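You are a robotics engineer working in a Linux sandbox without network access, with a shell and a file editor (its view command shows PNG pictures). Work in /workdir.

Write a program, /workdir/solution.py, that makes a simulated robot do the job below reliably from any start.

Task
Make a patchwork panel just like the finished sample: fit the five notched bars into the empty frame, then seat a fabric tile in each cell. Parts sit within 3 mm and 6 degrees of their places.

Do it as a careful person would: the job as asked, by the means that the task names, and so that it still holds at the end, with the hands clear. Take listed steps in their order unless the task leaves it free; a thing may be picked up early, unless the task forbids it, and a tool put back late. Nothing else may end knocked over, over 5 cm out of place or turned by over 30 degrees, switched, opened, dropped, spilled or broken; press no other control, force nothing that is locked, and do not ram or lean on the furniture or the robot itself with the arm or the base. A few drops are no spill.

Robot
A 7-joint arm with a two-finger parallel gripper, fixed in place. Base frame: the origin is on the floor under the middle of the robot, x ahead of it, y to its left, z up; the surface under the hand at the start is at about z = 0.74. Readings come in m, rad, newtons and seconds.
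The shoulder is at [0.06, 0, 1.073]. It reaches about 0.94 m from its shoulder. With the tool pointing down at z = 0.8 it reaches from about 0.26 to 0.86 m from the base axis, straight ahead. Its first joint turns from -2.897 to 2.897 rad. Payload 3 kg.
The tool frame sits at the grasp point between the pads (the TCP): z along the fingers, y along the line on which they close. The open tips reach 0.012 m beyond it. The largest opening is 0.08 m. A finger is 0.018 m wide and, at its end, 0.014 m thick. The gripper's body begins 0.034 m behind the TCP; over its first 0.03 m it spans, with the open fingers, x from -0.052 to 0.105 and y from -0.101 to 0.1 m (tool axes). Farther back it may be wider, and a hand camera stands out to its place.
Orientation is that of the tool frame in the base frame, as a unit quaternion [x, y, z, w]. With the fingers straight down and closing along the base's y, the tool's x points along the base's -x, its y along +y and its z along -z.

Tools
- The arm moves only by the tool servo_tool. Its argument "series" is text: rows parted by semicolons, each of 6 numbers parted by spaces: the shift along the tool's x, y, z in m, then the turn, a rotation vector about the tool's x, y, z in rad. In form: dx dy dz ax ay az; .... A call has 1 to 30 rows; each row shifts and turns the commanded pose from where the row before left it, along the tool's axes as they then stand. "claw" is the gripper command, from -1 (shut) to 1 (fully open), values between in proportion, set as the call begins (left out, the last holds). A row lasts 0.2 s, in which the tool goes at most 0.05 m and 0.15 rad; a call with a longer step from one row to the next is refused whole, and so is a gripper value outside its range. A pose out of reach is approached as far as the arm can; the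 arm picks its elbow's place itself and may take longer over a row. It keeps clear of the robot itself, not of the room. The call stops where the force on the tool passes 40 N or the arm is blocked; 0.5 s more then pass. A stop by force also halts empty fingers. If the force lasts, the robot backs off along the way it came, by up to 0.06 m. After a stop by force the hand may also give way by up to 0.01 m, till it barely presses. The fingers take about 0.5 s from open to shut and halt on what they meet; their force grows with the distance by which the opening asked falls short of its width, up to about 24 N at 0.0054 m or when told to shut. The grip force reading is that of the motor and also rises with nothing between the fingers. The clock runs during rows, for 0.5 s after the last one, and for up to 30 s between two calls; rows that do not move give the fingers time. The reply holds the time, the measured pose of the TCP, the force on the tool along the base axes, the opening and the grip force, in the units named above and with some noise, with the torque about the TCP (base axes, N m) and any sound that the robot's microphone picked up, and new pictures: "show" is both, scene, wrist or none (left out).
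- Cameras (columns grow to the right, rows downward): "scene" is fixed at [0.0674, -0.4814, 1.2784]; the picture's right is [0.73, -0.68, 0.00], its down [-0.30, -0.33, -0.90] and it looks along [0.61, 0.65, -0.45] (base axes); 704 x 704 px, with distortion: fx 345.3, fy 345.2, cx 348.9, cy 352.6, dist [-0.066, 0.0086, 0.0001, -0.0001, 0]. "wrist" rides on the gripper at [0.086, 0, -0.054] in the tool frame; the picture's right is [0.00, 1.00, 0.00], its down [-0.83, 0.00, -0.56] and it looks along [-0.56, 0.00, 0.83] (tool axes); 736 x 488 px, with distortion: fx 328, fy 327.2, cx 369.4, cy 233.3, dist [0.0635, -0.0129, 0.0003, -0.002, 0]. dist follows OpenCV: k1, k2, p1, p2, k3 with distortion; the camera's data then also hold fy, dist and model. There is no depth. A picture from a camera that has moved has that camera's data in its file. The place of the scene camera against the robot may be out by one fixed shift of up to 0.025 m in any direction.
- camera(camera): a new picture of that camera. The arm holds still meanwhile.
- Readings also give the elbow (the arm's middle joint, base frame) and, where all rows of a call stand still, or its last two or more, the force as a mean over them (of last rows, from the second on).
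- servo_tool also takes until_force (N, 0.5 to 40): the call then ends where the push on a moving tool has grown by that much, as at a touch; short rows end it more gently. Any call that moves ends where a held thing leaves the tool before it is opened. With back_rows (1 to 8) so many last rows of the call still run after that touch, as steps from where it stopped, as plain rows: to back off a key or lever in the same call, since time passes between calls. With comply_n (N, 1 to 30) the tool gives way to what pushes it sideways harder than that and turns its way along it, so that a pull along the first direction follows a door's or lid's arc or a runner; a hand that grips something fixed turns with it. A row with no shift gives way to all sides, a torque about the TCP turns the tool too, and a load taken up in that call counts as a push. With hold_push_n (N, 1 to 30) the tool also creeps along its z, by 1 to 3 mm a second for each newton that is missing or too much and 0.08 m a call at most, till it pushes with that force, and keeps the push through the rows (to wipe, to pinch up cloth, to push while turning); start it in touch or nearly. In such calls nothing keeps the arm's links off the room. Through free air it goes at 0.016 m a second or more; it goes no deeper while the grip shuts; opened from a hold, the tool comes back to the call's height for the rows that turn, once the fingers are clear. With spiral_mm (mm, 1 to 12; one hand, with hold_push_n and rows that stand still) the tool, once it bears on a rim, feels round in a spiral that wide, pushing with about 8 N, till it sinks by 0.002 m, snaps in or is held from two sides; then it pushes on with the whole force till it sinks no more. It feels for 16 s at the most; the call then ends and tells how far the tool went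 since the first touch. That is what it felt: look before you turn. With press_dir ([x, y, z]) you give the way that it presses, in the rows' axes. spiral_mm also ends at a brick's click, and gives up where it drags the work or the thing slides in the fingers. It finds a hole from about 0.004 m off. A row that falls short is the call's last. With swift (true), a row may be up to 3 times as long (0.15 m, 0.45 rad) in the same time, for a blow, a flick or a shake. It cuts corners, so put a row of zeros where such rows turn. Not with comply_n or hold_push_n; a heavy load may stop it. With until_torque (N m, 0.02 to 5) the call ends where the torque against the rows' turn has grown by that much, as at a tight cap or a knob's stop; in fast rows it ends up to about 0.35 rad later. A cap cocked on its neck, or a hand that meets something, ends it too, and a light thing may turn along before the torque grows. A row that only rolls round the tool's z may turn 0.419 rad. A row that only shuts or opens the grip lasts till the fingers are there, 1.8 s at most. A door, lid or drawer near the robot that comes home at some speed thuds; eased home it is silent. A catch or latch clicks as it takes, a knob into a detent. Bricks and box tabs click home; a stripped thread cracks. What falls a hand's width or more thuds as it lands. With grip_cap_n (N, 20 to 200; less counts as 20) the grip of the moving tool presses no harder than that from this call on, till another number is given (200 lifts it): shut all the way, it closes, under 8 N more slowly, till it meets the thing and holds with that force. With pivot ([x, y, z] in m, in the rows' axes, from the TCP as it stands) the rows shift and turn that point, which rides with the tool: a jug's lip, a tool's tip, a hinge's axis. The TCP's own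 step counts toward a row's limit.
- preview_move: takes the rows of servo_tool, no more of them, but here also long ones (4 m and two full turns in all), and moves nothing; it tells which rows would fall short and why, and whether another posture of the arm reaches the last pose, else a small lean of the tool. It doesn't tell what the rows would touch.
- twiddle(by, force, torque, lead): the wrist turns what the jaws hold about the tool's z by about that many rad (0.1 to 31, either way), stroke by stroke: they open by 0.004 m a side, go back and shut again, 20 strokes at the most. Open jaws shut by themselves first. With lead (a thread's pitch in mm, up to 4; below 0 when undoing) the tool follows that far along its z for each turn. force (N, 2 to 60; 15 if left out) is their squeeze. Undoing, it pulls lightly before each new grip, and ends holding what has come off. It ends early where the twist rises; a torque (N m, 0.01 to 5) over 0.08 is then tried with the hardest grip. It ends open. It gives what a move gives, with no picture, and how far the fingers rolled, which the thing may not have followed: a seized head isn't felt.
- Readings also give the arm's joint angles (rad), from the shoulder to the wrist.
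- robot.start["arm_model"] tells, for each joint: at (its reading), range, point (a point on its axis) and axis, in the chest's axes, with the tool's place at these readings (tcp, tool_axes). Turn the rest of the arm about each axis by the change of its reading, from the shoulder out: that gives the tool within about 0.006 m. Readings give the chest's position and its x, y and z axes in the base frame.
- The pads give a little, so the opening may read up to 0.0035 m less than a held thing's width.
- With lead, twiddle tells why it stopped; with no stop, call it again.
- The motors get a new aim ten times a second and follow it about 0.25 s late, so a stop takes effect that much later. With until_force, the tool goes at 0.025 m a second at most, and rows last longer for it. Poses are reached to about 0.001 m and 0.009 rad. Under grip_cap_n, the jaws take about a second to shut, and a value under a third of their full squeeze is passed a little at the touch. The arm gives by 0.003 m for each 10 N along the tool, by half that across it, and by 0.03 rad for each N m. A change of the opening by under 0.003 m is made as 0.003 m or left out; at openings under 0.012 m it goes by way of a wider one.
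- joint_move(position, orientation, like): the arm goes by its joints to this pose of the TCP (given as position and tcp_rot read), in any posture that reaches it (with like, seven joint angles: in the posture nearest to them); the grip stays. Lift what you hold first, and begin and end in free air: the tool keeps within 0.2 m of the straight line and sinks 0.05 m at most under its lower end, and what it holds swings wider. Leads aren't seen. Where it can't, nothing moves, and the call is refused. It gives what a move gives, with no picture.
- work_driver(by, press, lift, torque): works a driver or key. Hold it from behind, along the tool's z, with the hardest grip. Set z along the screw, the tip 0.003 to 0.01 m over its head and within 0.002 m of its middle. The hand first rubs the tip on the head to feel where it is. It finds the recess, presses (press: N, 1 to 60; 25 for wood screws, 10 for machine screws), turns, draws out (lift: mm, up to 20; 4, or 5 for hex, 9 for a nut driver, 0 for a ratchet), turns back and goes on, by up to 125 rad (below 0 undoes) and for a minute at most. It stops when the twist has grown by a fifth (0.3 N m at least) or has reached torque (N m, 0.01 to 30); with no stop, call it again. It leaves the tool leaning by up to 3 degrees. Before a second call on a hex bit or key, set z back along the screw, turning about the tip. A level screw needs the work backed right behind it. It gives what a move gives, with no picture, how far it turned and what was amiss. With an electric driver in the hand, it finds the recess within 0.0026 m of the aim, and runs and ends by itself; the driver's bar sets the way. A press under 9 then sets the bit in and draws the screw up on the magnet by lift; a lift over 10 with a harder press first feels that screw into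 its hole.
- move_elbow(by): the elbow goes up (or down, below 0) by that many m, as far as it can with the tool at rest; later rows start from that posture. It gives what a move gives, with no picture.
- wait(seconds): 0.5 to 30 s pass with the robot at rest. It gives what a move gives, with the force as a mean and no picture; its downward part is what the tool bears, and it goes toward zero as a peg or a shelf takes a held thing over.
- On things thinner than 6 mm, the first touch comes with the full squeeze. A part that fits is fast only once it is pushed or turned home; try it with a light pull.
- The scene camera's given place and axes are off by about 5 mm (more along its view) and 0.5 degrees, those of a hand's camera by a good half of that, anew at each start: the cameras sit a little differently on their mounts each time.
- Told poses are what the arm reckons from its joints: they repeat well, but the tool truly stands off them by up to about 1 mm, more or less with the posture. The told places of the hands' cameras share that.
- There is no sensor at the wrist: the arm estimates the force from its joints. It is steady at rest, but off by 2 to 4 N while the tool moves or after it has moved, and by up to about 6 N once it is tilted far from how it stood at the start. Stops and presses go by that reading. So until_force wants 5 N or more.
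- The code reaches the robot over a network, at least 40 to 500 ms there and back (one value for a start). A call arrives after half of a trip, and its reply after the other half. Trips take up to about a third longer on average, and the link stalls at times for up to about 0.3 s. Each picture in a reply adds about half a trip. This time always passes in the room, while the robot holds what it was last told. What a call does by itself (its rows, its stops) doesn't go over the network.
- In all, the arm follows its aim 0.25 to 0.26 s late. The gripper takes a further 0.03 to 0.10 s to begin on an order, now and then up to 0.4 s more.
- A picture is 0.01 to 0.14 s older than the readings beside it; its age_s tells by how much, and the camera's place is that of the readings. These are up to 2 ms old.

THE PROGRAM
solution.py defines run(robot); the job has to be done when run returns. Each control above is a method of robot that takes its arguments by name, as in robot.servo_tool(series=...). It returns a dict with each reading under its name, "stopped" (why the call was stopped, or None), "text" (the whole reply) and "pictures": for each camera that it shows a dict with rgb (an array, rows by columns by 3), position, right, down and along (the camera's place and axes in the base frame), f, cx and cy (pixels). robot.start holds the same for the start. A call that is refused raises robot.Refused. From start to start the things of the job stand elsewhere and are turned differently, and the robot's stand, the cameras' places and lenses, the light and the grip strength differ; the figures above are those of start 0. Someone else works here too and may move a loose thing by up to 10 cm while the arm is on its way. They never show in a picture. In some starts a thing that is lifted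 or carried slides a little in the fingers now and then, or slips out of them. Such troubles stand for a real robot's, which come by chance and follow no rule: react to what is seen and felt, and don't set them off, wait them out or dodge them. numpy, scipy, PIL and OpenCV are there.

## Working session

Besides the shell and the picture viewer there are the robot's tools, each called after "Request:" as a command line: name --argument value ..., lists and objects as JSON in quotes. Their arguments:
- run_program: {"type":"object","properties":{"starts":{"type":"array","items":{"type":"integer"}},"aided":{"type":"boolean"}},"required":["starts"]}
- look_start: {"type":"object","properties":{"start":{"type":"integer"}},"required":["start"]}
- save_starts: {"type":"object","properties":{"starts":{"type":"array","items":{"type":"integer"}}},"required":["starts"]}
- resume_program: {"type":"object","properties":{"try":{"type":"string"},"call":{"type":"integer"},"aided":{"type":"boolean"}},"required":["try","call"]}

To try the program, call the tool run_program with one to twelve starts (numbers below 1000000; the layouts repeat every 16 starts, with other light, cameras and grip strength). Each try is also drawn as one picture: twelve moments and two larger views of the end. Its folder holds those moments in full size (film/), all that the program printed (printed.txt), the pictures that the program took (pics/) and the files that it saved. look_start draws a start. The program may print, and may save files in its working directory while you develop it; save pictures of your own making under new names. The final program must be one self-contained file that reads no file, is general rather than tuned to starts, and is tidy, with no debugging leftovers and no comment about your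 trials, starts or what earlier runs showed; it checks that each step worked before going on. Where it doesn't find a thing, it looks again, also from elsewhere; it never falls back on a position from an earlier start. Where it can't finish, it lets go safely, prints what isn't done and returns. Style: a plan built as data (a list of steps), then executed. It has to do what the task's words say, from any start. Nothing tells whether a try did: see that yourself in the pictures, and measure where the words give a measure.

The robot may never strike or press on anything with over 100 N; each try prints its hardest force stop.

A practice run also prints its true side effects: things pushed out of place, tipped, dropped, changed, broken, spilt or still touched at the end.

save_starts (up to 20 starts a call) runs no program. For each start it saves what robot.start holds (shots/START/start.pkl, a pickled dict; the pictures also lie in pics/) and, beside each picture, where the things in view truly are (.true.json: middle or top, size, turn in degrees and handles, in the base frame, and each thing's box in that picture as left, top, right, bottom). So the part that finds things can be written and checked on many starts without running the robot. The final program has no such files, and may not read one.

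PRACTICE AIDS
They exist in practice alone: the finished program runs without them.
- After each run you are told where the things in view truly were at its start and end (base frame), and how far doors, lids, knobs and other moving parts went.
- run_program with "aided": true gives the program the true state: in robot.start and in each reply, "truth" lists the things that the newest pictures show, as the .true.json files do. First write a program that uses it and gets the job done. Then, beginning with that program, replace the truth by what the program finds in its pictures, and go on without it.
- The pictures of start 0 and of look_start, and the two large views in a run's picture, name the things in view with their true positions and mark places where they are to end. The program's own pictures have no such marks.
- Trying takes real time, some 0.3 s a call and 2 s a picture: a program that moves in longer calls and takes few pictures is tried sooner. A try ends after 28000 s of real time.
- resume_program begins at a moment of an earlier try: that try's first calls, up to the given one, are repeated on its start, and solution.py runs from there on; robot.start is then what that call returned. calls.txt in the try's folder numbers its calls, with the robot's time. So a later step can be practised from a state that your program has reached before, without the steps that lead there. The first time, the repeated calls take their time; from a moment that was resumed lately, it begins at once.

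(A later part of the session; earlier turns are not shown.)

View /tmp/a.png

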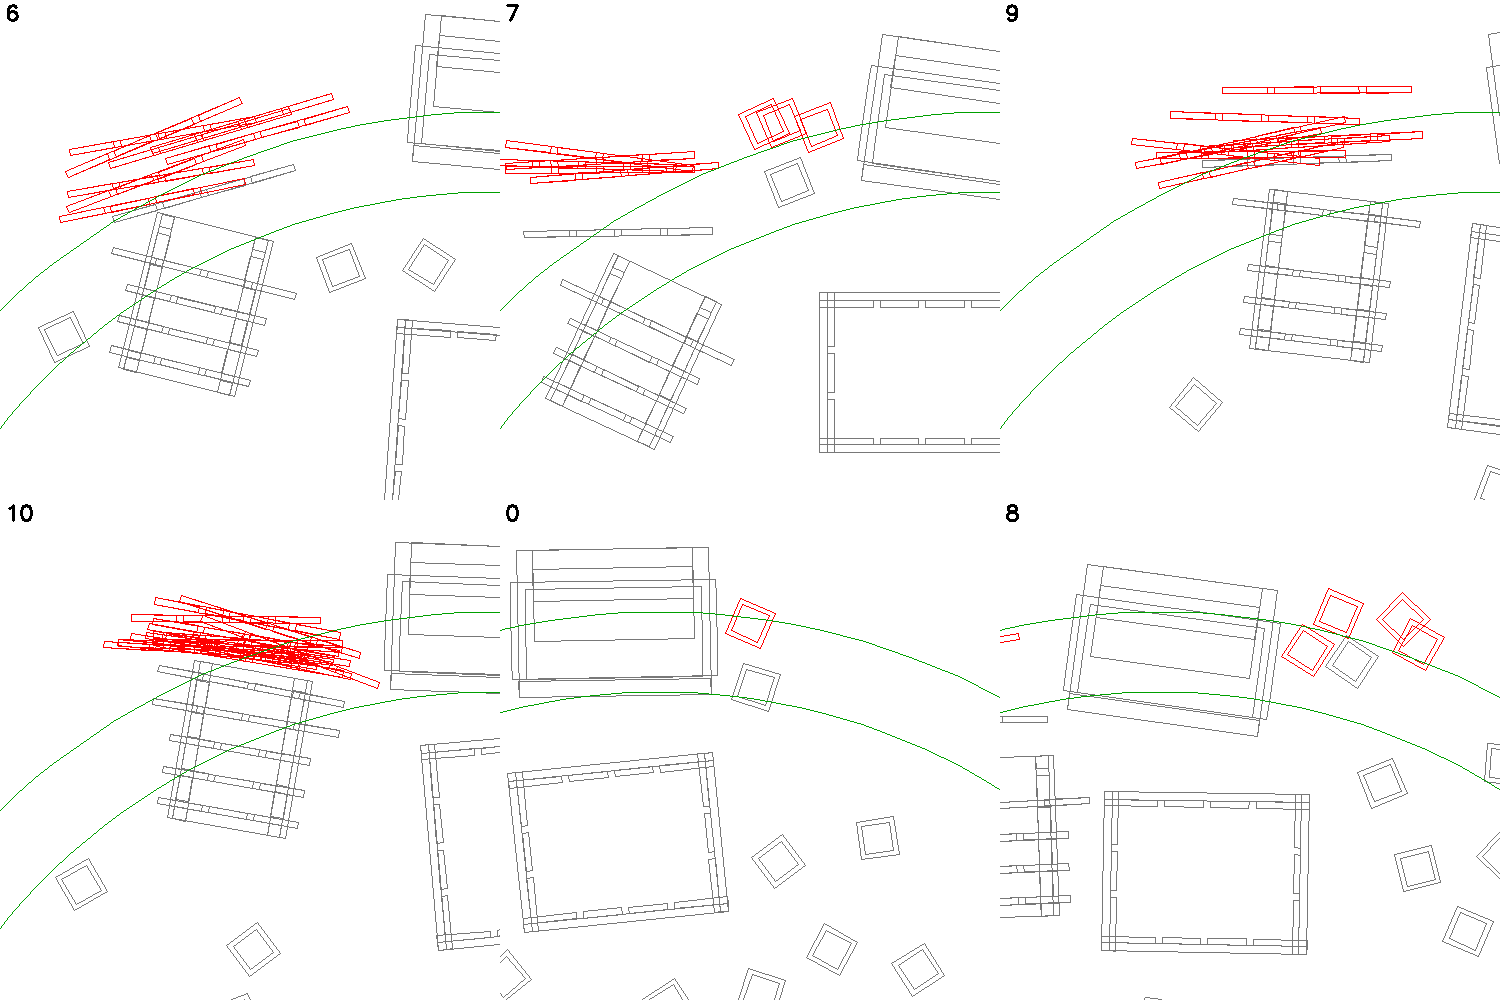

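```bash
cd /workdir && ls && wc -l src/*.py && cat src/i_plan.py
```

```text
bak
crop.py
dev
lib.py
pics
runs
shots
solution.py
src
start0
summ.py
  168 src/a_core.py
  210 src/b_shapes.py
   99 src/c_view.py
  147 src/d_fit.py
  142 src/e_find.py
   87 src/e_stray.py
  155 src/e_table.py
  172 src/f_arm.py
  163 src/g_grips.py
  507 src/h_work.py
   59 src/i_plan.py
 1909 total
# ---------------------------------------------------------------------- plan

Step = namedtuple("Step", "name kind seat")
ATTEMPTS, ROUNDS = 12, 3


def make_plan(pattern):
    """Long bars, short bars across them, then the tiles, in an order that leaves the fingers room."""
    plan = [Step(f"long bar {n}", "long", flat_pose(0, y, FRAME_FLOOR))
            for n, y in enumerate(lattice_lines(ROWS), 1)]
    plan += [Step(f"short bar {n}", "short", flat_pose(x, 0, FRAME_FLOOR, QUARTER))
             for n, x in enumerate(lattice_lines(COLUMNS), 1)]
    for column, row in sorted(pattern, key=lambda cell: (cell[1] % 2, cell[0] % 2)):
        kind, seat = pattern[column, row]
        plan.append(Step(f"{kind} tile in row {row + 1}, column {column + 1}", kind, seat))
    return plan


def persist(worker, name, action, *arguments):
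    """Do the action, and after any trouble set things straight and try again."""
    for attempt in range(ATTEMPTS):
        try:
            if attempt:
                worker.recover()
            return action(*arguments)
        except (Trouble, worker.robot.Refused) as trouble:
            print(f"{name}: {trouble}")
    raise Trouble(f"gave up on {name}")


def still_to_do(worker, plan):
    return [step for step in plan if not worker.is_filled(step.seat)]


def execute(worker, plan):
    """Carry out the steps, check the panel, and go over again what the check finds wanting."""
    worker.stock.update(step.kind for step in plan)
    for _ in range(ROUNDS):
        persist(worker, "counting the parts", worker.take_stock)
        persist(worker, "gathering far tiles", worker.gather)
        for step in still_to_do(worker, plan):
            persist(worker, step.name, worker.fit, step.kind, step.seat)
        persist(worker, "checking the panel", worker.inspect)
        if not still_to_do(worker, plan):
            return
    raise Trouble("the panel does not match the sample")


def run(robot):
    worker, plan = Worker(robot), []
    try:
        persist(worker, "finding the parts", worker.explore)
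        plan = make_plan(persist(worker, "reading the sample", worker.read_sample))
        execute(worker, plan)
        print("The panel is finished.")
    except Trouble as trouble:
        undone = ", ".join(step.name for step in still_to_do(worker, plan)) if plan else "the whole panel"
        print(f"Stopped: {trouble}. Not done: {undone or 'the last check'}.")
        worker.withdraw()
```

```bash
cd /workdir && cat src/h_work.py
```

```text
# ---------------------------------------------------------------------- work

# Poses that show the sample and the whole table: radius, bearing, height, turn, lean.
SURVEY = [(0.47, 38, 1.01, 0, 26), (0.47, 2, 1.01, 0, 26), (0.55, 2, 1.07, 0, -22), (0.47, -34, 1.01, 0, 26),
          (0.67, -32, 1.01, 180, 30), (0.67, -10, 1.01, 180, 30), (0.67, 14, 1.01, 180, 30), (0.67, 38, 1.01, 180, 30)]
# Heights of a part over its seat: just above the lattice, and the most that counts as seated.
MOUTH, PROUD = BAR_HEIGHT + 0.003, 0.003
# Attempts to lower a part in: the force, and the height over its seat at which it may be let go.
INSERTIONS = ((10, 0.004), (10, 0.004), (13, 0.009), (16, 0.009))
# The most times that parts are handled to get one of them into its seat.
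MOVES = 8
# Where to take pictures round a spot, where to look for a lost part, and where (x, y, turn) to set one down.
SCAN_SHIFTS = 0.035 * np.array([(0, 0, 0), (1, 0, 0), (0, 1, 0), (-1, 0, 0), (0, -1, 0)])
SEARCH_SPOTS = grid((0.42, 0.62, 0.82), np.linspace(-0.35, 0.53, 5))
PARKING_SPOTS = grid(np.arange(0.36, 0.8, 0.025), np.arange(-0.42, 0.43, 0.025), np.radians(range(0, 360, 30)))


class Worker:
    """The eye, the arm and what they know of the table."""

    def __init__(self, robot):
        self.robot, self.arm, self.eye, self.scene = robot, Arm(robot), Eye(robot.start), Scene()
        self.held, self.grip, self.held_is_sure = None, None, False
        self.stock = Counter(("easel", "frame"))

    @property
    def frame(self):
        return self.scene.the("frame")

    def obstacles(self, *left_out):
        return boxes_of(self.scene.besides(*left_out))

    def carried(self):
        load = [self.held.shape.boxes.moved(self.held.pose)] if self.held else []
        return Boxes.joined([hand_boxes(self.arm.width), *load])

    def travel(self, goal):
        self.arm.travel(goal, self.carried(), self.obstacles(), STEADY if self.held else FAST)

    def effort(self, goal, start=None):
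        """How much turning and shifting it takes to get to this pose."""
        start = self.arm.aim if start is None else start
        change = to_polar(goal) - to_polar(start)
        return abs(change[1] + change[3]) + np.linalg.norm(goal[:3, 3] - start[:3, 3]) / 0.3

    # ---- looking

    def picture(self):
        """Take a picture; a held part is measured in it, and then screened off."""
        self.arm.servo([np.zeros(6)], show="wrist")
        view = View(self.arm.reply, self.eye)
        if self.held:
            if not self.holding():
                raise Trouble("the part has slipped out")
            self.held_is_sure = self.measure_held(view)
            view.fingers = Boxes.joined([view.fingers, self.held.shape.boxes.moved(self.held.pose).grown(0.001)])
        return view

    def survey(self):
        views = []
        for radius, bearing, z, turn, lean in SURVEY:
            self.travel(from_polar([radius, np.radians(bearing), z, np.radians(turn), np.radians(lean), 0]))
            views.append(self.picture())
        return views

    def lookouts(self, point, height):
        """Free poses from which the camera, this far above the point, looks down on it."""
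        obstacles = self.obstacles()
        for yaw, lean in itertools.product(np.radians(np.arange(0, 360, 30)), np.radians([15, 30])):
            tool = hand_pose(point, yaw, lean)
            camera = tool @ self.eye.mount
            sight = camera[:3, :3] @ (0, -0.1, 1)
            tool[:3, 3] += point + sight * height / sight[2] - camera[:3, 3]
            if reachable(tool, 0.02) and clearance([tool], self.carried(), obstacles) > 0.02:
                yield tool

    def calibrate(self, views):
        """Look at the frame from all round, to learn how the camera sits on the hand."""
        tools = sorted(self.lookouts(self.frame.pose[:3, 3], 0.19), key=lambda tool: -to_polar(tool)[3])
        views = self.scene.facing(self.frame, views)
        for index in np.linspace(0, len(tools) - 1, min(4, len(tools))).round().astype(int):
            self.travel(tools[index])
            views.append(self.picture())
        calibrate_mount(self.eye, self.frame, views, self.obstacles(self.frame))
        return views

    def explore(self):
        """Find everything on the table."""
        views = self.survey()
        self.eye.learn_tint(views)
        self.scene.bodies.clear()
        for kind in ("easel", "frame"):
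            if not self.scene.discover(kind, views):
                raise Trouble(f"the {kind} was not found")
        views = list(dict.fromkeys(views + self.calibrate(views)))
        self.scene.bodies.clear()
        self.scene.update(views)

    def read_sample(self):
        """Returns {(column, row): (kind of tile, its seat in the frame)}."""
        easel, pattern = self.scene.the("easel"), {}
        for distance, aside in ((0.27, 0), (0.33, 0.05), (0.33, -0.05)):
            self.travel(easel.pose @ hand_pose((0.09 - distance, aside, 0.24), 0, -np.radians(25)))
            view = self.picture()
            fit_pose(easel, view, NOTHING, ANYWHERE / 2, 0.012)
            panel = easel.pose @ PANEL_ON_EASEL
            for cell in itertools.product(range(COLUMNS), range(ROWS)):
                kind, matrix = read_tile(panel @ cell_pose(*cell), [view])
                if kind:
                    pattern.setdefault(cell, (kind, inverse(panel) @ matrix))
            if len(pattern) == COLUMNS * ROWS:
                return pattern
        raise Trouble("the sample could not be read")

    def scan(self, spot):
        """Pictures of the spot from above: one, and four from a little way round it."""
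        for tool in sorted(self.lookouts(np.r_[spot, TABLE_Z], 0.23), key=self.effort):
            tools = pose(SCAN_SHIFTS) @ tool
            if all(map(reachable, tools)) and clearance(tools, self.carried(), self.obstacles()) > 0.02:
                views = []
                for stop in tools:
                    self.travel(stop)
                    views.append(self.picture())
                return views
        return []

    def missing(self):
        return self.stock - Counter(body.kind for body in self.scene.bodies)

    def search(self, spot):
        """Look closely round the spot for whatever is missing."""
        views = self.scan(spot)
        if views:
            self.scene.revise(views[:1])
            points = relief(views, spot)
            for kind in self.missing().elements():
                if kind in PART_KINDS and self.scene.all_of("frame"):
                    self.scene.add_any_part(kind, points, views)
            self.scene.add_upright_parts(views[:1])

    def take_stock(self):
        """While anything is missing, look for it: where it was last seen, then all over the table."""
        spots = [self.scene.last_seen[kind] for kind in self.missing() if kind in self.scene.last_seen]
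        for spot in spots:
            if self.missing():
                self.search(spot)
        if self.missing():
            self.scene.update(self.survey())
        for spot in sorted(SEARCH_SPOTS, key=lambda spot: sum(np.linalg.norm(spot - other) for other in spots)):
            if self.missing():
                self.search(spot)

    def measure_held(self, view):
        """Find where the part sits in the fingers now: it may have slid or tipped."""
        part, others = self.held, self.obstacles()
        axes, start = abs(part.pose[:3, :3].T), part.pose
        leeway = np.r_[axes @ (0.005, 0.001, 0.002), axes @ (0.004, 0.05, 0.01)]
        best = (refine_pose(part, [view], others, leeway), part.pose)
        trials = []
        for slide, tip in grid((0, -0.008, 0.008), (0, -0.1, 0.1, -0.2, 0.2, -0.35, 0.35, -0.5, 0.5)):
            if best[0] > 0.8 or (trials and trials[0][1] > 0.85):
                break
            part.pose = twist_pose(np.array([slide, 0, 0, 0, tip, 0])) @ start
            evidence = search_pose(part, [view], others, np.r_[axes @ (0.005, 0.001, 0.006), axes @ (0, 0.06, 0)])
            trials.append((evidence, refine_pose(part, [view], others, leeway), part.pose))
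        found = max(trials, key=lambda trial: trial[0] * trial[1], default=(0, 0, start))
        share, matrix = found[1:] if found[1] > best[0] + 0.15 else best
        part.pose = matrix if share > 0.55 else start
        return share > 0.55

    def measure_frame(self, view):
        """Fit the frame to the picture; returns its pose."""
        frame = Body("frame", self.frame.pose)
        if fit_pose(frame, view, self.obstacles(self.frame), NEAR_TABLE, shift=0.004, turn=0.02) < 0.5:
            self.scene.forget(self.frame)
            raise Trouble("the frame is not where it was")
        self.scene.set_frame(levelled(frame.pose, TABLE_Z))
        return frame.pose

    def sight(self, seat):
        """Measure the held part and the frame in one picture; returns the part's pose and its seat's."""
        view = self.picture()
        if not self.held_is_sure:
            raise Trouble("the part cannot be made out in the fingers")
        return self.held.pose_in(view), self.measure_frame(view) @ seat

    # ---- handling

    def holding(self):
        return self.held is not None and self.arm.opening == 0 and self.arm.width > 0.4 * self.grip.width

    def pick(self, part, grip):
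        """Take the part and lift it."""
        arm = self.arm
        self.travel(raised(part.pose @ grip.before, HOVER + 0.01))
        arm.set_opening(grip.opening)
        view = self.picture()
        if not self.scene.measure(part, view):
            self.scene.forget(part)
            raise Trouble("the part is not where it was")
        self.scene.update([view], part)
        if part not in self.scene.bodies or shortfall(part, grip, self.obstacles(part)) > 0.001:
            raise Trouble("there is no room for the fingers")
        arm.move(raised(part.pose @ grip.before, 0.024), rest=1)
        arm.settle(raised(part.pose @ grip.before, 0.024))
        if arm.follow([raised(arm.aim, -0.024)], SLOW, until_force=10):
            arm.set_opening(0)
        if arm.opening or not 0.75 * grip.width < arm.width < max(1.42 * grip.width, BAR_HEIGHT):
            arm.set_opening(grip.opening)
            arm.move(raised(arm.aim, HOVER), pace=SLOW)
            self.scene.forget(part)
            raise Trouble("the fingers did not close on the part")
        part.pose, part.held, self.held, self.grip = inverse(grip.after), True, part, grip
        arm.move(raised(arm.aim, 0.012), pace=SLOW)
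        arm.move(raised(arm.aim, HOVER - 0.012), pace=STEADY)
        self.picture()

    def let_go(self, opening):
        """Open the fingers and rise clear of the part; returns it."""
        self.arm.unload()
        part, self.held = self.held, None
        part.pose, part.held = self.arm.tool @ part.pose, False
        self.arm.set_opening(opening)
        self.arm.move(raised(self.arm.aim, 0.012), pace=SLOW)
        self.arm.move(raised(self.arm.aim, HOVER), pace=STEADY)
        return part

    def spread(self):
        return min(self.arm.width + 0.016, FULL_OPENING)

    def parking_places(self, rest, obstacles, next_grips):
        """Free places within easy reach for the held part to lie like this, the handiest first."""
        part = self.held
        heading = yaw_of(self.arm.aim @ part.pose @ inverse(rest))
        places = [flat_pose(x, y, TABLE_Z, heading + turn) @ rest
                  for x, y, turn in PARKING_SPOTS if 0.36 < np.hypot(x - SHOULDER[0], y) < 0.72]
        for place in sorted(places, key=lambda place: self.effort(place @ inverse(part.pose))):
            lacking = (shortfall(Body(part.kind, place), grip, obstacles.grown(0.005)) for grip in next_grips)
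            if self.can_park(place, obstacles) and not min(lacking, default=0):
                yield place

    def can_park(self, place, obstacles):
        """Whether there is room for the part and the hand, now and when the part is to be righted."""
        part, tool = Body(self.held.kind, place), place @ inverse(self.held.pose)
        boxes, in_reach = boxes_of([part]), [reachable(place @ grip.before) for grip in righting_grips(part)]
        return (boxes.lattice()[..., 0].min() > 0.3 and reachable(tool) and boxes.gaps(obstacles).min(initial=1) > 0.028
                and hand_boxes(self.spread()).moved(tool).gaps(obstacles).min(initial=1) > 0.008
                and sum(in_reach) >= min(len(in_reach), 2))

    def park(self, keep_free=NOTHING, leans=(), next_grips=()):
        """Set the held part down on a free spot of the table, where one of the next grips can take it."""
        part, arm = self.held, self.arm
        rest = resting_pose(part, arm.aim, leans)
        for _ in range(3):
            place = next(self.parking_places(rest, Boxes.joined([self.obstacles(), keep_free]), next_grips), None)
            if place is None:
                break
            self.travel(raised(place @ inverse(part.pose), HOVER))
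            self.scene.update([self.picture()])
            if self.can_park(place, self.obstacles()):
                tool = place @ inverse(part.pose)
                arm.move(raised(tool, 0.015 if self.held_is_sure else 0.035), pace=STEADY)
                arm.lower(tool[2, 3] - 0.0015, 6, CREEP)
                self.let_go(self.spread()).pose = place
                if part.is_astray or not self.held_is_sure:
                    self.scene.forget(part)
                    self.take_stock()
                return
        raise Trouble("there is no free spot for the part")

    def tumble(self):
        """Tip the held tile over as far as the hand can lean, and set it down to fall on its next face."""
        self.park(leans=np.radians(range(66, 30, -2)))

    def stand_up(self, cradle):
        """Roll the held bar a quarter turn in strokes; a slot of the rack holds it while the hand goes back."""
        def has_rolled():
            return abs(arm.width - width) > 0.004

        arm, hand, width = self.arm, cradle_hand(self.grip), self.arm.width
        level = cradle @ hand
        self.travel(raised(level, HOVER))
        for angle in STROKE * np.arange(1, 6):
            tool = cradle @ pose((0, 0.002 * np.sin(2 * angle), 0)) @ rolled(STROKE) @ hand
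            arm.move(raised(level, 0.012), raised(tool, 0.012), pace=STEADY)
            arm.lower(tool[2, 3] - 0.003, 5)
            if has_rolled():
                arm.move(raised(tool, 0.012), raised(level, 0.012), pace=STEADY)
                arm.lower(level[2, 3] - 0.003, 5)
                break
            arm.set_opening(CRADLE_OPENING)
            arm.move(level, pace=STEADY, rest=1)
            arm.set_opening(0)
            if has_rolled():
                break
        self.scene.forget(self.let_go(CRADLE_OPENING))
        self.take_stock()

    def way_in(self, part, seat):
        """The best grip and turn of the seat by which the part can be fitted from where it lies, if any."""
        obstacles = self.obstacles(part)
        for grips in fitting_grips(part):
            ways = []
            for grip, turn in itertools.product(grips, symmetries(part.kind)):
                start, end = part.pose @ grip.before, self.frame.pose @ seat @ turn @ grip.after
                if reachable(end) and not shortfall(part, grip, obstacles):
                    height = release_height(part, end, obstacles)
                    if height < BAR_HEIGHT - 0.0025:
                        ways.append((500 * height + self.effort(start) + self.effort(end, start), grip, seat @ turn))
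            if ways:
                return min(ways, key=lambda way: way[0])[1:]
        return None

    def loose_parts(self, *left_out):
        return [body for body in self.scene.besides(*left_out) if body.kind in PART_KINDS and body.seat is None]

    def move_aside(self, part, keep_free=NOTHING, next_grips=()):
        """Bring the part to a free spot; returns False if there is no way to take it."""
        grip = fetching_grip(part, self.obstacles(part))
        if grip:
            self.pick(part, grip)
            self.park(keep_free, next_grips=next_grips)
        return grip is not None

    def make_room(self, part):
        """Move a loose part that keeps the fingers from this one; returns False if that is not what hinders them."""
        loose = self.loose_parts(part)
        grip = fetching_grip(part, self.obstacles(part, *loose))
        return any(self.move_aside(body, hand_boxes(grip.opening).moved(part.pose @ grip.before).grown(0.03))
                   for body in loose if grip and shortfall(part, grip, boxes_of([body])))

    def draw_in(self, part, bar):
        """Draw the part toward the robot with the held bar, and put the bar down again."""
        stroke = raking_stroke(part, bar, self.obstacles(part))
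        if stroke:
            self.travel(raised(stroke[0], HOVER))
            self.scene.forget(part)
            self.arm.follow(stroke, SLOW, until_force=10)
            self.arm.move(raised(self.arm.aim, HOVER), pace=STEADY)
        self.recover()

    def rake(self, part):
        """Do the next thing toward raking in a part that is out of reach; returns False if there is none."""
        def would_do(bar):
            return raking_stroke(part, Body(bar.kind, inverse(stick_grips(bar)[0].after)), self.obstacles(part, bar))

        bars = [bar for bar in self.loose_parts(part) if bar.is_bar and not bar.is_astray and would_do(bar)]
        bars.sort(key=lambda bar: radius_of(bar.pose))
        for bar in bars:
            for grip in stick_grips(bar):
                if not shortfall(bar, grip, self.obstacles(bar)):
                    self.pick(bar, grip)
                    self.draw_in(part, bar)
                    return True
        return any(self.move_aside(bar, next_grips=stick_grips(bar)) for bar in bars)

    def fetch(self, part):
        """Do the next thing toward getting the part to a handy spot; returns False if there is none."""
        return self.move_aside(part) or self.make_room(part) or self.rake(part)

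    def gather(self):
        """Bring in the tiles that the upright hand cannot reach, while there are still bars to rake with."""
        for _ in range(COLUMNS * ROWS):
            far = [part for part in self.loose_parts() if not part.is_bar and radius_of(part.pose) > UPRIGHT_REACH]
            if not any(map(self.fetch, far)):
                break

    def turn_up(self, part):
        """Do the next thing toward righting an overturned part; returns False if there is none."""
        grips = [grip for grip in righting_grips(part) if not shortfall(part, grip, self.obstacles(part))]
        if grips and not part.is_bar:
            self.pick(part, grips[0])
            self.tumble()
            return True
        loose, options = self.loose_parts(part), []
        for grip, rack in itertools.product(grips, self.scene.all_of("rack")):
            for cradle, space in cradles(rack, part, grip, self.obstacles(part, *loose)):
                in_the_way = [body for body in loose if boxes_of([body]).gaps(space).min() < 0.002]
                options.append((in_the_way, grip, cradle, space))
        for in_the_way, grip, cradle, space in sorted(options, key=lambda option: len(option[0])):
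            if not in_the_way:
                self.pick(part, grip)
                self.stand_up(cradle)
            if not in_the_way or self.move_aside(in_the_way[0], space):
                return True
        return False

    def line_up(self, seat):
        """Bring the held part to just above its seat."""
        arm = self.arm
        for gain in (1, 0.7, 0.6, 0.5, 0.5, 0.5):
            actual, wanted = self.sight(seat)
            aside, heights = misfit(self.held, actual, raised(wanted, MOUTH))
            if aside < 0.0006 and abs(heights).max() < 0.002:
                break
            step = twist_pose(gain * pose_twist(inverse(actual) @ raised(wanted, MOUTH)))
            arm.move(arm.aim @ self.held.pose @ step @ inverse(self.held.pose), pace=SLOW, until_force=10)

    def insert(self, seat):
        """Lower the held part into its seat as far as the fingers can follow, and let go."""
        part, arm = self.held, self.arm
        self.travel(raised(self.frame.pose @ seat @ inverse(part.pose), HOVER - FRAME_FLOOR))
        for force, entered in INSERTIONS:
            self.line_up(seat)
            above, tool = arm.aim, self.frame.pose @ seat @ inverse(part.pose)
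            height = release_height(part, tool, self.obstacles())
            arm.lower(tool[2, 3] + height, force)
            if arm.tool[2, 3] - tool[2, 3] < max(height + 0.0012, entered) or not self.holding():
                self.let_go(release_opening(part)).seat = seat
                self.scene.set_frame(self.frame.pose)
                return
            arm.move(above, pace=SLOW)
        raise Trouble("the part does not go in")

    def press(self, part):
        """Press the part home with the shut fingers, rubbing if need be, and feel that it is level."""
        arm, top = self.arm, BAR_HEIGHT if part.is_bar else TILE_HEIGHT
        tool = hand_pose(part.pose[:3, 3] + (top + FINGER_TIP) * UP, yaw_of(arm.aim @ DOWN))
        arm.set_opening(0)
        arm.move(raised(tool, 0.02), pace=STEADY)
        arm.follow([raised(tool, -0.005)], TOUCH, until_force=9)
        if arm.tool[2, 3] - tool[2, 3] > PROUD:
            arm.lower(tool[2, 3] - 0.005, 9)
        if arm.tool[2, 3] - tool[2, 3] > PROUD:
            circle = [arm.aim @ pose((0.002 * np.cos(angle), 0.002 * np.sin(angle), 0))
                      for angle in np.arange(0, 4 * np.pi, 0.69)]
            arm.follow([*circle, arm.aim], SLOW, hold_push_n=8)
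        proud = arm.tool[2, 3] - tool[2, 3]
        arm.aim = arm.tool
        arm.move(raised(tool, HOVER), pace=STEADY)
        if abs(proud) > PROUD:
            self.scene.forget(part)
            raise Trouble(f"the part is not seated: it is {proud * 1000:.0f} mm off in height")

    def recover(self):
        """After trouble: find whatever has gone astray, and get the hand free."""
        if self.held and not self.holding():
            part, self.held = self.held, None
            part.pose = self.arm.tool @ part.pose
            self.scene.forget(part)
        self.arm.rise(self.carried(), self.obstacles())
        self.take_stock()
        if self.held:
            self.park()

    def next_part(self, kind):
        """A part that lies on top of something comes first, then the handiest one of this kind."""
        on_top = [part for part in self.loose_parts()
                  if part.is_astray and (part.pose @ next(footings(part))[0])[2, 3] > TABLE_Z + 0.0025]
        parts = on_top or [part for part in self.loose_parts() if part.kind == kind]
        if not parts:
            raise Trouble("no such part is in sight")
        return min(parts, key=lambda part: (part.is_astray, radius_of(part.pose)))

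    def claim(self, part, kind, seat, slack):
        """Take a part that has fallen into its own seat as placed; returns whether it has."""
        for turn in symmetries(kind):
            aside, heights = misfit(part, part.pose, self.frame.pose @ seat @ turn)
            if part.kind == kind and aside < slack and heights.mean() < slack:
                part.seat, part.is_astray = seat @ turn, False
                self.scene.set_frame(self.frame.pose)
        return part.seat is not None

    def fit(self, kind, seat):
        """Put a part of this kind into this seat of the frame."""
        for _ in range(MOVES):
            part = self.next_part(kind)
            if self.claim(part, kind, seat, PROUD):
                return self.press(part)
            way = None if part.is_astray else self.way_in(part, seat)
            if way:
                self.pick(part, way[0])
                self.insert(way[1])
                return self.press(part)
            if not (self.turn_up(part) or self.fetch(part)):
                if self.claim(part, kind, seat, BAR_HEIGHT):
                    return self.press(part)
                self.scene.forget(part)
                raise Trouble("the part cannot be taken where it lies")
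        raise Trouble("the part cannot be brought to its seat")

    def is_filled(self, seat):
        return any(body.seat is not None and np.allclose(body.seat[:3, 3], seat[:3, 3]) for body in self.scene.bodies)

    def inspect(self):
        """Look down on the panel, and forget each tile that no view shows in its cell the right way round."""
        doubtful = [tile for tile in self.scene.all_of(*TILE_KINDS) if tile.seat is not None]
        for tool in sorted(self.lookouts(self.frame.pose[:3, 3], 0.26), key=self.effort)[:15:5]:
            if doubtful:
                self.travel(tool)
                view = self.picture()
                self.measure_frame(view)
                doubtful = [tile for tile in doubtful if not looks_right(tile, view, NOTHING)]
        for tile in doubtful:
            self.scene.forget(tile)

    def withdraw(self):
        """Put down whatever is held, and lift the hand clear."""
        try:
            if self.holding():
                self.park()
        except (Trouble, self.robot.Refused):
            self.arm.follow([raised(self.arm.aim, TABLE_Z - self.arm.aim[2, 3])], SLOW, until_force=8)
            self.arm.set_opening(self.spread())
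        self.arm.follow([raised(self.arm.aim, max(TABLE_Z + 0.15 - self.arm.aim[2, 3], 0))], STEADY)
```

```bash
cd /workdir && cat src/g_grips.py src/f_arm.py
```

```text
# --------------------------------------------------------------------- grips

# A way to take a part: the tool's pose seen from the part before and after the jaws close
# (they may draw the part in and turn it), how far they open, and the width that they meet.
Grip = namedtuple("Grip", "before after opening width")
HOVER, RUN_UP = 0.05, 0.008
# Rolling a bar upright: the turn of one stroke, the TCP over the bar's axis, and how far the fingers open.
STROKE, CRADLE_GRIP, CRADLE_OPENING = np.radians(30), 0.008 * UP, 0.024


def release_opening(part):
    return part.size[1] + (0.01 if part.is_bar else 0.0055)


def turns(count):
    return [flat_pose(0, 0, 0, 2 * np.pi * k / count) for k in range(count)]


def symmetries(kind):
    """The turns after which a part looks as before."""
    return turns(2 if kind in BAR_LENGTH else 1 if kind == "two-colour" else 4)


def fitting_grips(part):
    """Upright grips by which the part can go straight into the frame, the safest first."""
    places = {"long": [(0, 0, 0.015)], "short": [(-0.005, 0, 0.015)]}.get(part.kind, [(0, 0, 0.02), (0, 0, 0.0265)])
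    for place, room in itertools.product(places, (0.016, 0.008)):
        hands = [turn @ hand_pose(place, 0) for turn in turns(2 if part.is_bar else 4)]
        yield [Grip(hand, hand, part.size[1] + room, part.size[1]) for hand in hands]


def righting_grips(part):
    """Grips by which an overturned part can be brought a quarter turn nearer to upright."""
    for footing, size in footings(part):
        top = footing[2, :3]
        if part.is_bar:
            hand = footing @ hand_pose(UP * (size[2] + 0.0058), 0)
        else:
            hand = footing @ hand_pose(UP * size[2] / 2, 0, np.radians(-23)) @ pose(-0.005 * UP)
        if top[2] < 0.5 and (part.is_bar or top[0] + top[2] < -0.5):
            yield Grip(hand, hand, size[1] + 0.016, size[1])


def cradle_hand(grip):
    """The tool's pose over a cradle, turned so that a stroke brings the bar's top upward."""
    return hand_pose(CRADLE_GRIP, np.pi * (grip.after[2, 1] < -0.5))


def cradles(rack, bar, grip, obstacles):
    """Poses in the rack's slots for the axis of a bar that is to be rolled, each with the space that this takes."""
    hand = hand_boxes(CRADLE_OPENING)
    load = Boxes.joined([hand, bar.shape.boxes.moved(inverse(grip.after))])
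    for slot, turn in itertools.product(range(-2, 3), turns(2)):
        cradle = rack.pose @ flat_pose(0, slot * RACK_PITCH, RAIL_TOP + 0.004) @ turn
        tools = [cradle @ rolled(angle) @ cradle_hand(grip) for angle in (0, STROKE)]
        if all(map(reachable, tools)) and clearance([raised(tool, 0.005) for tool in tools], hand, obstacles) > 0.001:
            yield cradle, Boxes.joined([load.moved(tool) for tool in tools])


def free_grip(part, footing, size, options):
    """The grip with these options (each from -1 to 1), and how far its fingers reach down the part's sides.

    The options: where along the part, how far off its middle, how high, how
    narrow an opening, and the hand's swing, lean and roll against the part.
    """
    limits = (size[0] / 2 - 0.011, 0.026, 0.6 * size[2], 0.009, 0.85, 0.9, 0.5)
    place, drag, lift, pinch, swing, lean, roll = options * limits
    opening = min(size[1] + 0.016 - pinch + 0.04 * abs(swing) + 2 * abs(drag), FULL_OPENING)
    tips = 0.0016 + lift + 0.009 * abs(np.sin(lean)) + (opening / 2 + 0.014) * abs(np.sin(roll))
    height, stays_askew = (tips + size[2]) / 2, not part.is_bar
    shaft = pose(UP * ((height - tips) / np.cos(lean) / np.cos(roll) - FINGER_TIP))
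    before = hand_pose((place - drag * np.sin(swing), drag * np.cos(swing), height), swing, lean, roll)
    after = hand_pose((place, 0, height), stays_askew * swing, lean, stays_askew * roll)
    bite = size[2] - tips - (size[1] / 2 + abs(drag)) * abs(np.sin(roll))
    return Grip(footing @ before @ shaft, footing @ after @ shaft, opening, size[1]), bite


def shortfall(part, grip, obstacles):
    """How much reach or room is lacking for the open fingers, and for the part to follow them as they close."""
    tool = part.pose @ grip.before
    if not reachable(tool, 0):
        return 0.05
    between = Boxes.spanning([(-0.009, 0.009, -grip.opening / 2, grip.opening / 2, 0, FINGER_TIP)])
    hand = Boxes.joined([hand_boxes(grip.opening), between])
    margins = [spare_reach(tool) - SPARE_REACH,
               finger_boxes(grip.opening).moved(grip.before).gaps(part.shape.boxes).min() - 0.002,
               clearance([tool, raised(tool, 0.025)], hand, obstacles) - 0.0015]
    shift = tool @ inverse(grip.after) - part.pose
    rest, *sweep = (part.shape.boxes.moved(part.pose + share * shift) for share in np.linspace(0, 1, 5))
    margins.append(Boxes.joined(sweep).gaps(obstacles).min(initial=1) - rest.gaps(obstacles).min(initial=0) + 0.0015)
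    return -np.minimum(margins, 0).sum()


def fetching_grip(part, obstacles):
    """The least awkward grip for a part that lies far off, askew or hemmed in, or None."""
    def cost(options, footing, size):
        grip, bite = free_grip(part, footing, size, options)
        when_level = HAND.moved(inverse(footing) @ grip.after).lattice()[..., 2].min()
        margins = [bite - 0.28 * size[2], spare_reach(part.pose @ grip.before) - SPARE_REACH, when_level - 0.007]
        lack = -np.minimum(margins, 0).sum()
        lack = lack + 0.05 if lack else shortfall(part, grip, obstacles)
        awkwardness = abs(options - (0, 0, 0.25, 0, 0, 0, 0)) @ (1, 0.7, 0.7, 0.3, 3, 0.8, 1.5)
        return awkwardness + 2000 * lack + 10 * (lack > 0)

    obstacles, found = obstacles.near(part.pose[:3, 3], 0.3), []
    for seed, (population, good_enough) in enumerate([(6, 2), (10, 3), *[(10, 10)] * 4]):
        for footing in footings(part):
            best = differential_evolution(cost, [(-1, 1), (-1, 1), (0, 1), (0, 1), *[(-1, 1)] * 3], footing,
                                          popsize=population, maxiter=8 * population, seed=seed, polish=False)
            found.append((best.fun, free_grip(part, *footing, best.x)[0]))
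        least, grip = min(found, key=lambda item: item[0])
        if least < good_enough:
            return grip
    return None


def stick_grips(bar):
    """Grips at either end of a bar, with the fingers pointing along it, by which it serves as a stick."""
    hands = [turn @ hand_pose((bar.size[0] / 2 - 0.006, 0, 0.018), 0, np.radians(38)) for turn in turns(2)]
    return [Grip(hand, hand, BAR_WIDTH + 0.016, BAR_WIDTH) for hand in hands]


def raking_stroke(part, stick, obstacles):
    """The tool's first and last pose as a held stick, sloping down over the part, draws it nearer; or None."""
    tip = max((stick.pose @ turn @ pose((stick.size[0] / 2, 0, 0)) for turn in turns(2)), key=lambda end: end[2, 3])
    load = Boxes.joined([hand_boxes(BAR_WIDTH), stick.shape.boxes.moved(stick.pose)])
    (footing, size), boxes, strokes = next(footings(part)), boxes_of([part]), []
    least_gap, hook = boxes.gaps(obstacles).min(initial=0.015) - 0.001, min(size[2] / 2, 0.009)
    for turn, slope in itertools.product(turns(4 if part.is_bar else 8), np.radians([36, 30, 24, 18])):
        facing = part.pose @ footing @ turn
        beyond = boxes.moved(inverse(facing)).lattice()[..., 0].max() + RUN_UP + hook / np.tan(slope)
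        start = facing @ twist_pose(np.array([beyond, 0, size[2] - hook, 0, slope, 0])) @ inverse(tip)
        for pull in np.arange(0, 0.12, 0.005) if reachable(start, 0.006) else []:
            end, shift = pose(-pull * facing[:3, 0]) @ start, pose(min(RUN_UP - pull, 0) * facing[:3, 0])
            if clearance([end], load, obstacles) < 0.003 or boxes.moved(shift).gaps(obstacles).min() < least_gap:
                break
            gain = radius_of(part.pose) - radius_of(shift @ part.pose)
            if gain > 0.012:
                strokes.append((gain + 0.15 * slope, start, end))
    return max(strokes, key=lambda stroke: stroke[0])[1:] if strokes else None


def resting_pose(part, tool, leans):
    """How to set a held part down so that the hand stays off the table.

    Best with one of these leans of the hand, else flat on a lower face, else as it hangs.
    """
    tipped = [hand_pose((0, 0, 0), 0, lean) @ part.pose for lean in leans]
    flat = [inverse(next(footings(Body(part.kind, hand @ part.pose)))[0]) for hand in (tool, DOWN)]
    for matrix in (*tipped, *flat, DOWN @ part.pose):
        rest = raised(matrix, -part.shape.boxes.moved(matrix).lattice()[..., 2].min())
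        if HAND.moved(rest @ inverse(part.pose)).lattice()[..., 2].min() > 0.005:
            break
    return rest


def release_height(part, tool, obstacles):
    """How far above the tool's pose the fingers have room to open; high up a narrower margin has to do."""
    boxes = hand_boxes(release_opening(part))
    return next((height for height in np.arange(0, 0.03, 0.0005)
                 if clearance([raised(tool, height)], boxes, obstacles) > (0.0018 if height < 0.01 else 0.0008)), 0.03)


# ----------------------------------------------------------------------- arm

SHOULDER = np.array([0.06, 0.0, 1.073])
ARM_SPAN, WRIST_LENGTH, WRIST_OFFSET = 0.7194, 0.207, 0.088
TURN_RANGE = np.radians([-105, 198])
DOWN = pose(rotation=np.diag([-1.0, 1.0, -1.0]))
# Paces: the longest shift and turn in one row.
FAST, STEADY, SLOW, TOUCH, CREEP = (0.045, 0.14), (0.021, 0.07), (0.004, 0.02), (0.002, 0.02), (0.001, 0.02)
FULL_OPENING, FINGER_TIP = 0.08, 0.012
MARGIN, SPARE_REACH, UPRIGHT_REACH = 0.013, 0.003, 0.796


def hand_pose(position, yaw, lean=0.0, roll=0.0):
    """Fingers down and the camera looking toward yaw; a lean tips the fingers to the camera's side."""
    angles = np.stack(np.broadcast_arrays(yaw, lean, roll), -1)
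    return pose(position, Rotation.from_euler("ZYX", angles).as_matrix()) @ DOWN


def radius_of(matrix):
    return np.linalg.norm(matrix[:2, 3] - SHOULDER[:2])


def to_polar(tool):
    """Radius, bearing, height, turn against the bearing, lean and roll."""
    x, y = tool[:2, 3] - SHOULDER[:2]
    yaw, lean, roll = Rotation.from_matrix((tool @ DOWN)[:3, :3]).as_euler("ZYX")
    bearing, middle = np.arctan2(y, x), TURN_RANGE.mean()
    return np.array([radius_of(tool), bearing, tool[2, 3], wrap(yaw - bearing - middle) + middle, lean, roll])


def from_polar(polar):
    radius, bearing, z, turn, lean, roll = polar
    return hand_pose((SHOULDER[0] + radius * np.cos(bearing), radius * np.sin(bearing), z), bearing + turn, lean, roll)


def raised(matrix, height):
    return pose((0, 0, height)) @ matrix


def spare_reach(tool):
    """How much farther the arm could stretch with the hand turned like this."""
    along = tool[..., :3, 2]
    wrist = tool[..., :3, 3] - WRIST_LENGTH * along - SHOULDER
    return ARM_SPAN - np.hypot((wrist * along).sum(-1), np.linalg.norm(np.cross(wrist, along), axis=-1) - WRIST_OFFSET)


def reachable(tool, spare=SPARE_REACH):
    """Within the arm's span and the wrist's turn, and with the fingers not bent far back toward the robot."""
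    if spare_reach(tool) < spare:
        return False
    radius, bearing, _, turn, _, _ = to_polar(tool)
    outward = tool[:2, 2] @ (np.cos(bearing), np.sin(bearing))
    return radius > 0.2 and TURN_RANGE[0] < turn < TURN_RANGE[1] and outward > -0.55


def routes(start, goal):
    """Ways up, across and down to the goal, each a list of poses: ever higher, and ever nearer to the robot."""
    start, end = to_polar(start), to_polar(goal)
    for lift, radius in itertools.product((0, 0.02, 0.05, 0.1, 0.17, 0.24), (0.9, 0.74, 0.62)):
        corners = np.array([start, start, end, end])
        corners[:, 2] = np.maximum(corners[:, 2], min(start[2], end[2]) + lift)
        corners[1:3, 2] = corners[:, 2].max()
        corners[1:3, 0] = np.minimum(corners[1:3, 0], radius)
        route = []
        for a, b in zip(corners, corners[1:]):
            change = b - a
            shift = np.linalg.norm(change[:3] * (1, max(a[0], b[0]), 1))
            turn = abs(change[1] + change[3]) + abs(change[4]) + abs(change[5])
            route += list(np.linspace(a, b, int(np.ceil(max(shift / 0.04, turn / 0.13))), endpoint=False))
        yield [from_polar(polar) for polar in (*route, corners[-1])]


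def hand_boxes(opening):
    return Boxes.joined([finger_boxes(opening), HAND.grown(0.004)])


def clearance(tools, carried, obstacles):
    """The least gap between what rides on the tool and the obstacles or the table."""
    boxes = Boxes.joined([carried.moved(tool) for tool in tools])
    return min(boxes.lattice()[..., 2].min() - TABLE_Z, boxes.gaps(obstacles).min(initial=1))


class Arm:
    """Moves the tool through poses in the base frame and keeps the latest readings."""

    def __init__(self, robot):
        self.robot, self.reply = robot, robot.start
        self.aim = self.tool
        self.opening = self.width

    @property
    def tool(self):
        return tool_pose(self.reply)

    @property
    def width(self):
        return self.reply["gripper_width"]

    def servo(self, rows, **options):
        series = "; ".join(" ".join(f"{number:.6f}" for number in row) for row in rows)
        self.reply = self.robot.servo_tool(series=series, **options)
        return self.reply["stopped"] or "out of reach" in self.reply["text"]

    def follow(self, goals, pace=FAST, rest=0, **options):
        """Go straight from pose to pose; returns False if the move was cut short."""
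        poses = [self.aim]
        for goal in goals:
            start, step = poses[-1], pose_twist(inverse(poses[-1]) @ goal)
            count = int(np.ceil(max(np.linalg.norm(step[:3]) / pace[0], np.linalg.norm(step[3:]) / pace[1], 1e-9)))
            poses += [start @ twist_pose(step * (k + 1) / count) for k in range(count)]
        rows = [pose_twist(inverse(a) @ b) for a, b in zip(poses, poses[1:])] + [np.zeros(6)] * rest
        for first in range(0, len(rows), 30):
            if self.servo(rows[first:first + 30], **options):
                self.aim = self.tool
                return False
        self.aim = poses[-1]
        return True

    def move(self, *goals, pace=FAST, **options):
        """Like follow, but a stop is trouble, and the tool then backs off upward."""
        if not self.follow(goals, pace, **options):
            reason = self.reply["stopped"] or "out of reach"
            self.follow([raised(self.aim, 0.02)], STEADY)
            raise Trouble(f"the arm was stopped: {reason}")

    def settle(self, goal, shift=0.0007, turn=0.008):
        """Trim the aim until the measured pose is near the goal."""
        for _ in range(3):
            error = pose_twist(inverse(self.tool) @ goal)
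            if np.linalg.norm(error[:3]) < shift and np.linalg.norm(error[3:]) < turn:
                break
            self.move(self.aim @ twist_pose(error), pace=STEADY, rest=1)

    def lower(self, z, force, pace=TOUCH):
        """Feel down toward this height; a touch counts only if the tool gets no farther after it."""
        for _ in range(3):
            before = self.tool[2, 3]
            arrived = self.follow([raised(self.aim, z - before)], pace, until_force=force)
            if arrived or self.tool[2, 3] > before - 0.0015:
                break

    def unload(self):
        """Raise the aim to where the tool is held up, so that it does not spring down when the fingers open."""
        height = self.tool[2, 3] - self.aim[2, 3]
        if height > 0.0005:
            self.move(raised(self.aim, height), pace=SLOW)

    def set_opening(self, opening):
        self.opening = opening
        self.servo([np.zeros(6)] * 2, claw=2 * opening / FULL_OPENING - 1)

    def rise(self, carried, obstacles):
        """Go straight up until what rides on the tool is clear of everything."""
        height = next((height for height in np.arange(0, 0.2, 0.005)
                       if clearance([raised(self.aim, height)], carried, obstacles) > MARGIN), 0)
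        if height:
            self.move(raised(self.aim, height), pace=SLOW)

    def travel(self, goal, carried, obstacles, pace):
        """Rise, cross above everything in the way, and come down on the goal."""
        self.rise(carried, obstacles)
        margin = min(clearance([goal], carried, obstacles) - 0.001, MARGIN)
        for route in routes(self.aim, goal):
            if min(map(spare_reach, route)) > 0.001 and clearance(route, carried, obstacles) > margin > 0:
                self.move(*route, goal, pace=pace, rest=1)
                if abs(self.reply["joint angles"][2]) > 0.5:
                    self.reply = self.robot.move_elbow(by=0.3)
                    self.aim = self.tool
                return
        raise Trouble("no free way there")
```

Request:
run_program --starts '[68]'

```text
start 68: the program ran to its end; ended at 968 s after 589 calls; force stops 0; side effects: none; picture: runs/036_start68/film.png
truly, at the start (base frame, m): empty panel frame middle [0.66, 0.02, 0.752], turned -90.0 degrees; long lattice bar middle [0.794, 0.319, 0.762], turned -98.0 degrees; long lattice bar middle [0.86, 0.335, 0.747], turned 64.0 degrees; short lattice bar middle [0.715, 0.33, 0.762], turned -98.0 degrees; short lattice bar middle [0.676, 0.336, 0.762], turned -98.0 degrees; short lattice bar middle [0.636, 0.342, 0.762], turned -98.0 degrees; red fabric tile middle [0.362, -0.209, 0.752], turned -74.0 degrees; two-colour fabric tile middle [0.82, -0.421, 0.752], turned 26.0 degrees; two-colour fabric tile middle [0.657, -0.346, 0.752], turned -4.0 degrees; red fabric tile middle [0.544, -0.367, 0.752], turned -160.0 degrees; yellow fabric tile middle [0.42, 0.236, 0.752], turned -83.0 degrees; blue fabric tile middle [0.49,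 0.011, 0.752], turned -77.0 degrees; blue fabric tile middle [0.574, 0.512, 0.752], turned -82.0 degrees; yellow fabric tile middle [0.441, -0.151, 0.752], turned -30.0 degrees; red fabric tile middle [0.62, -0.157, 0.752], turned -48.0 degrees; two-colour fabric tile middle [0.643, -0.259, 0.752], turned 128.0 degrees
truly, at the end (base frame, m):
```

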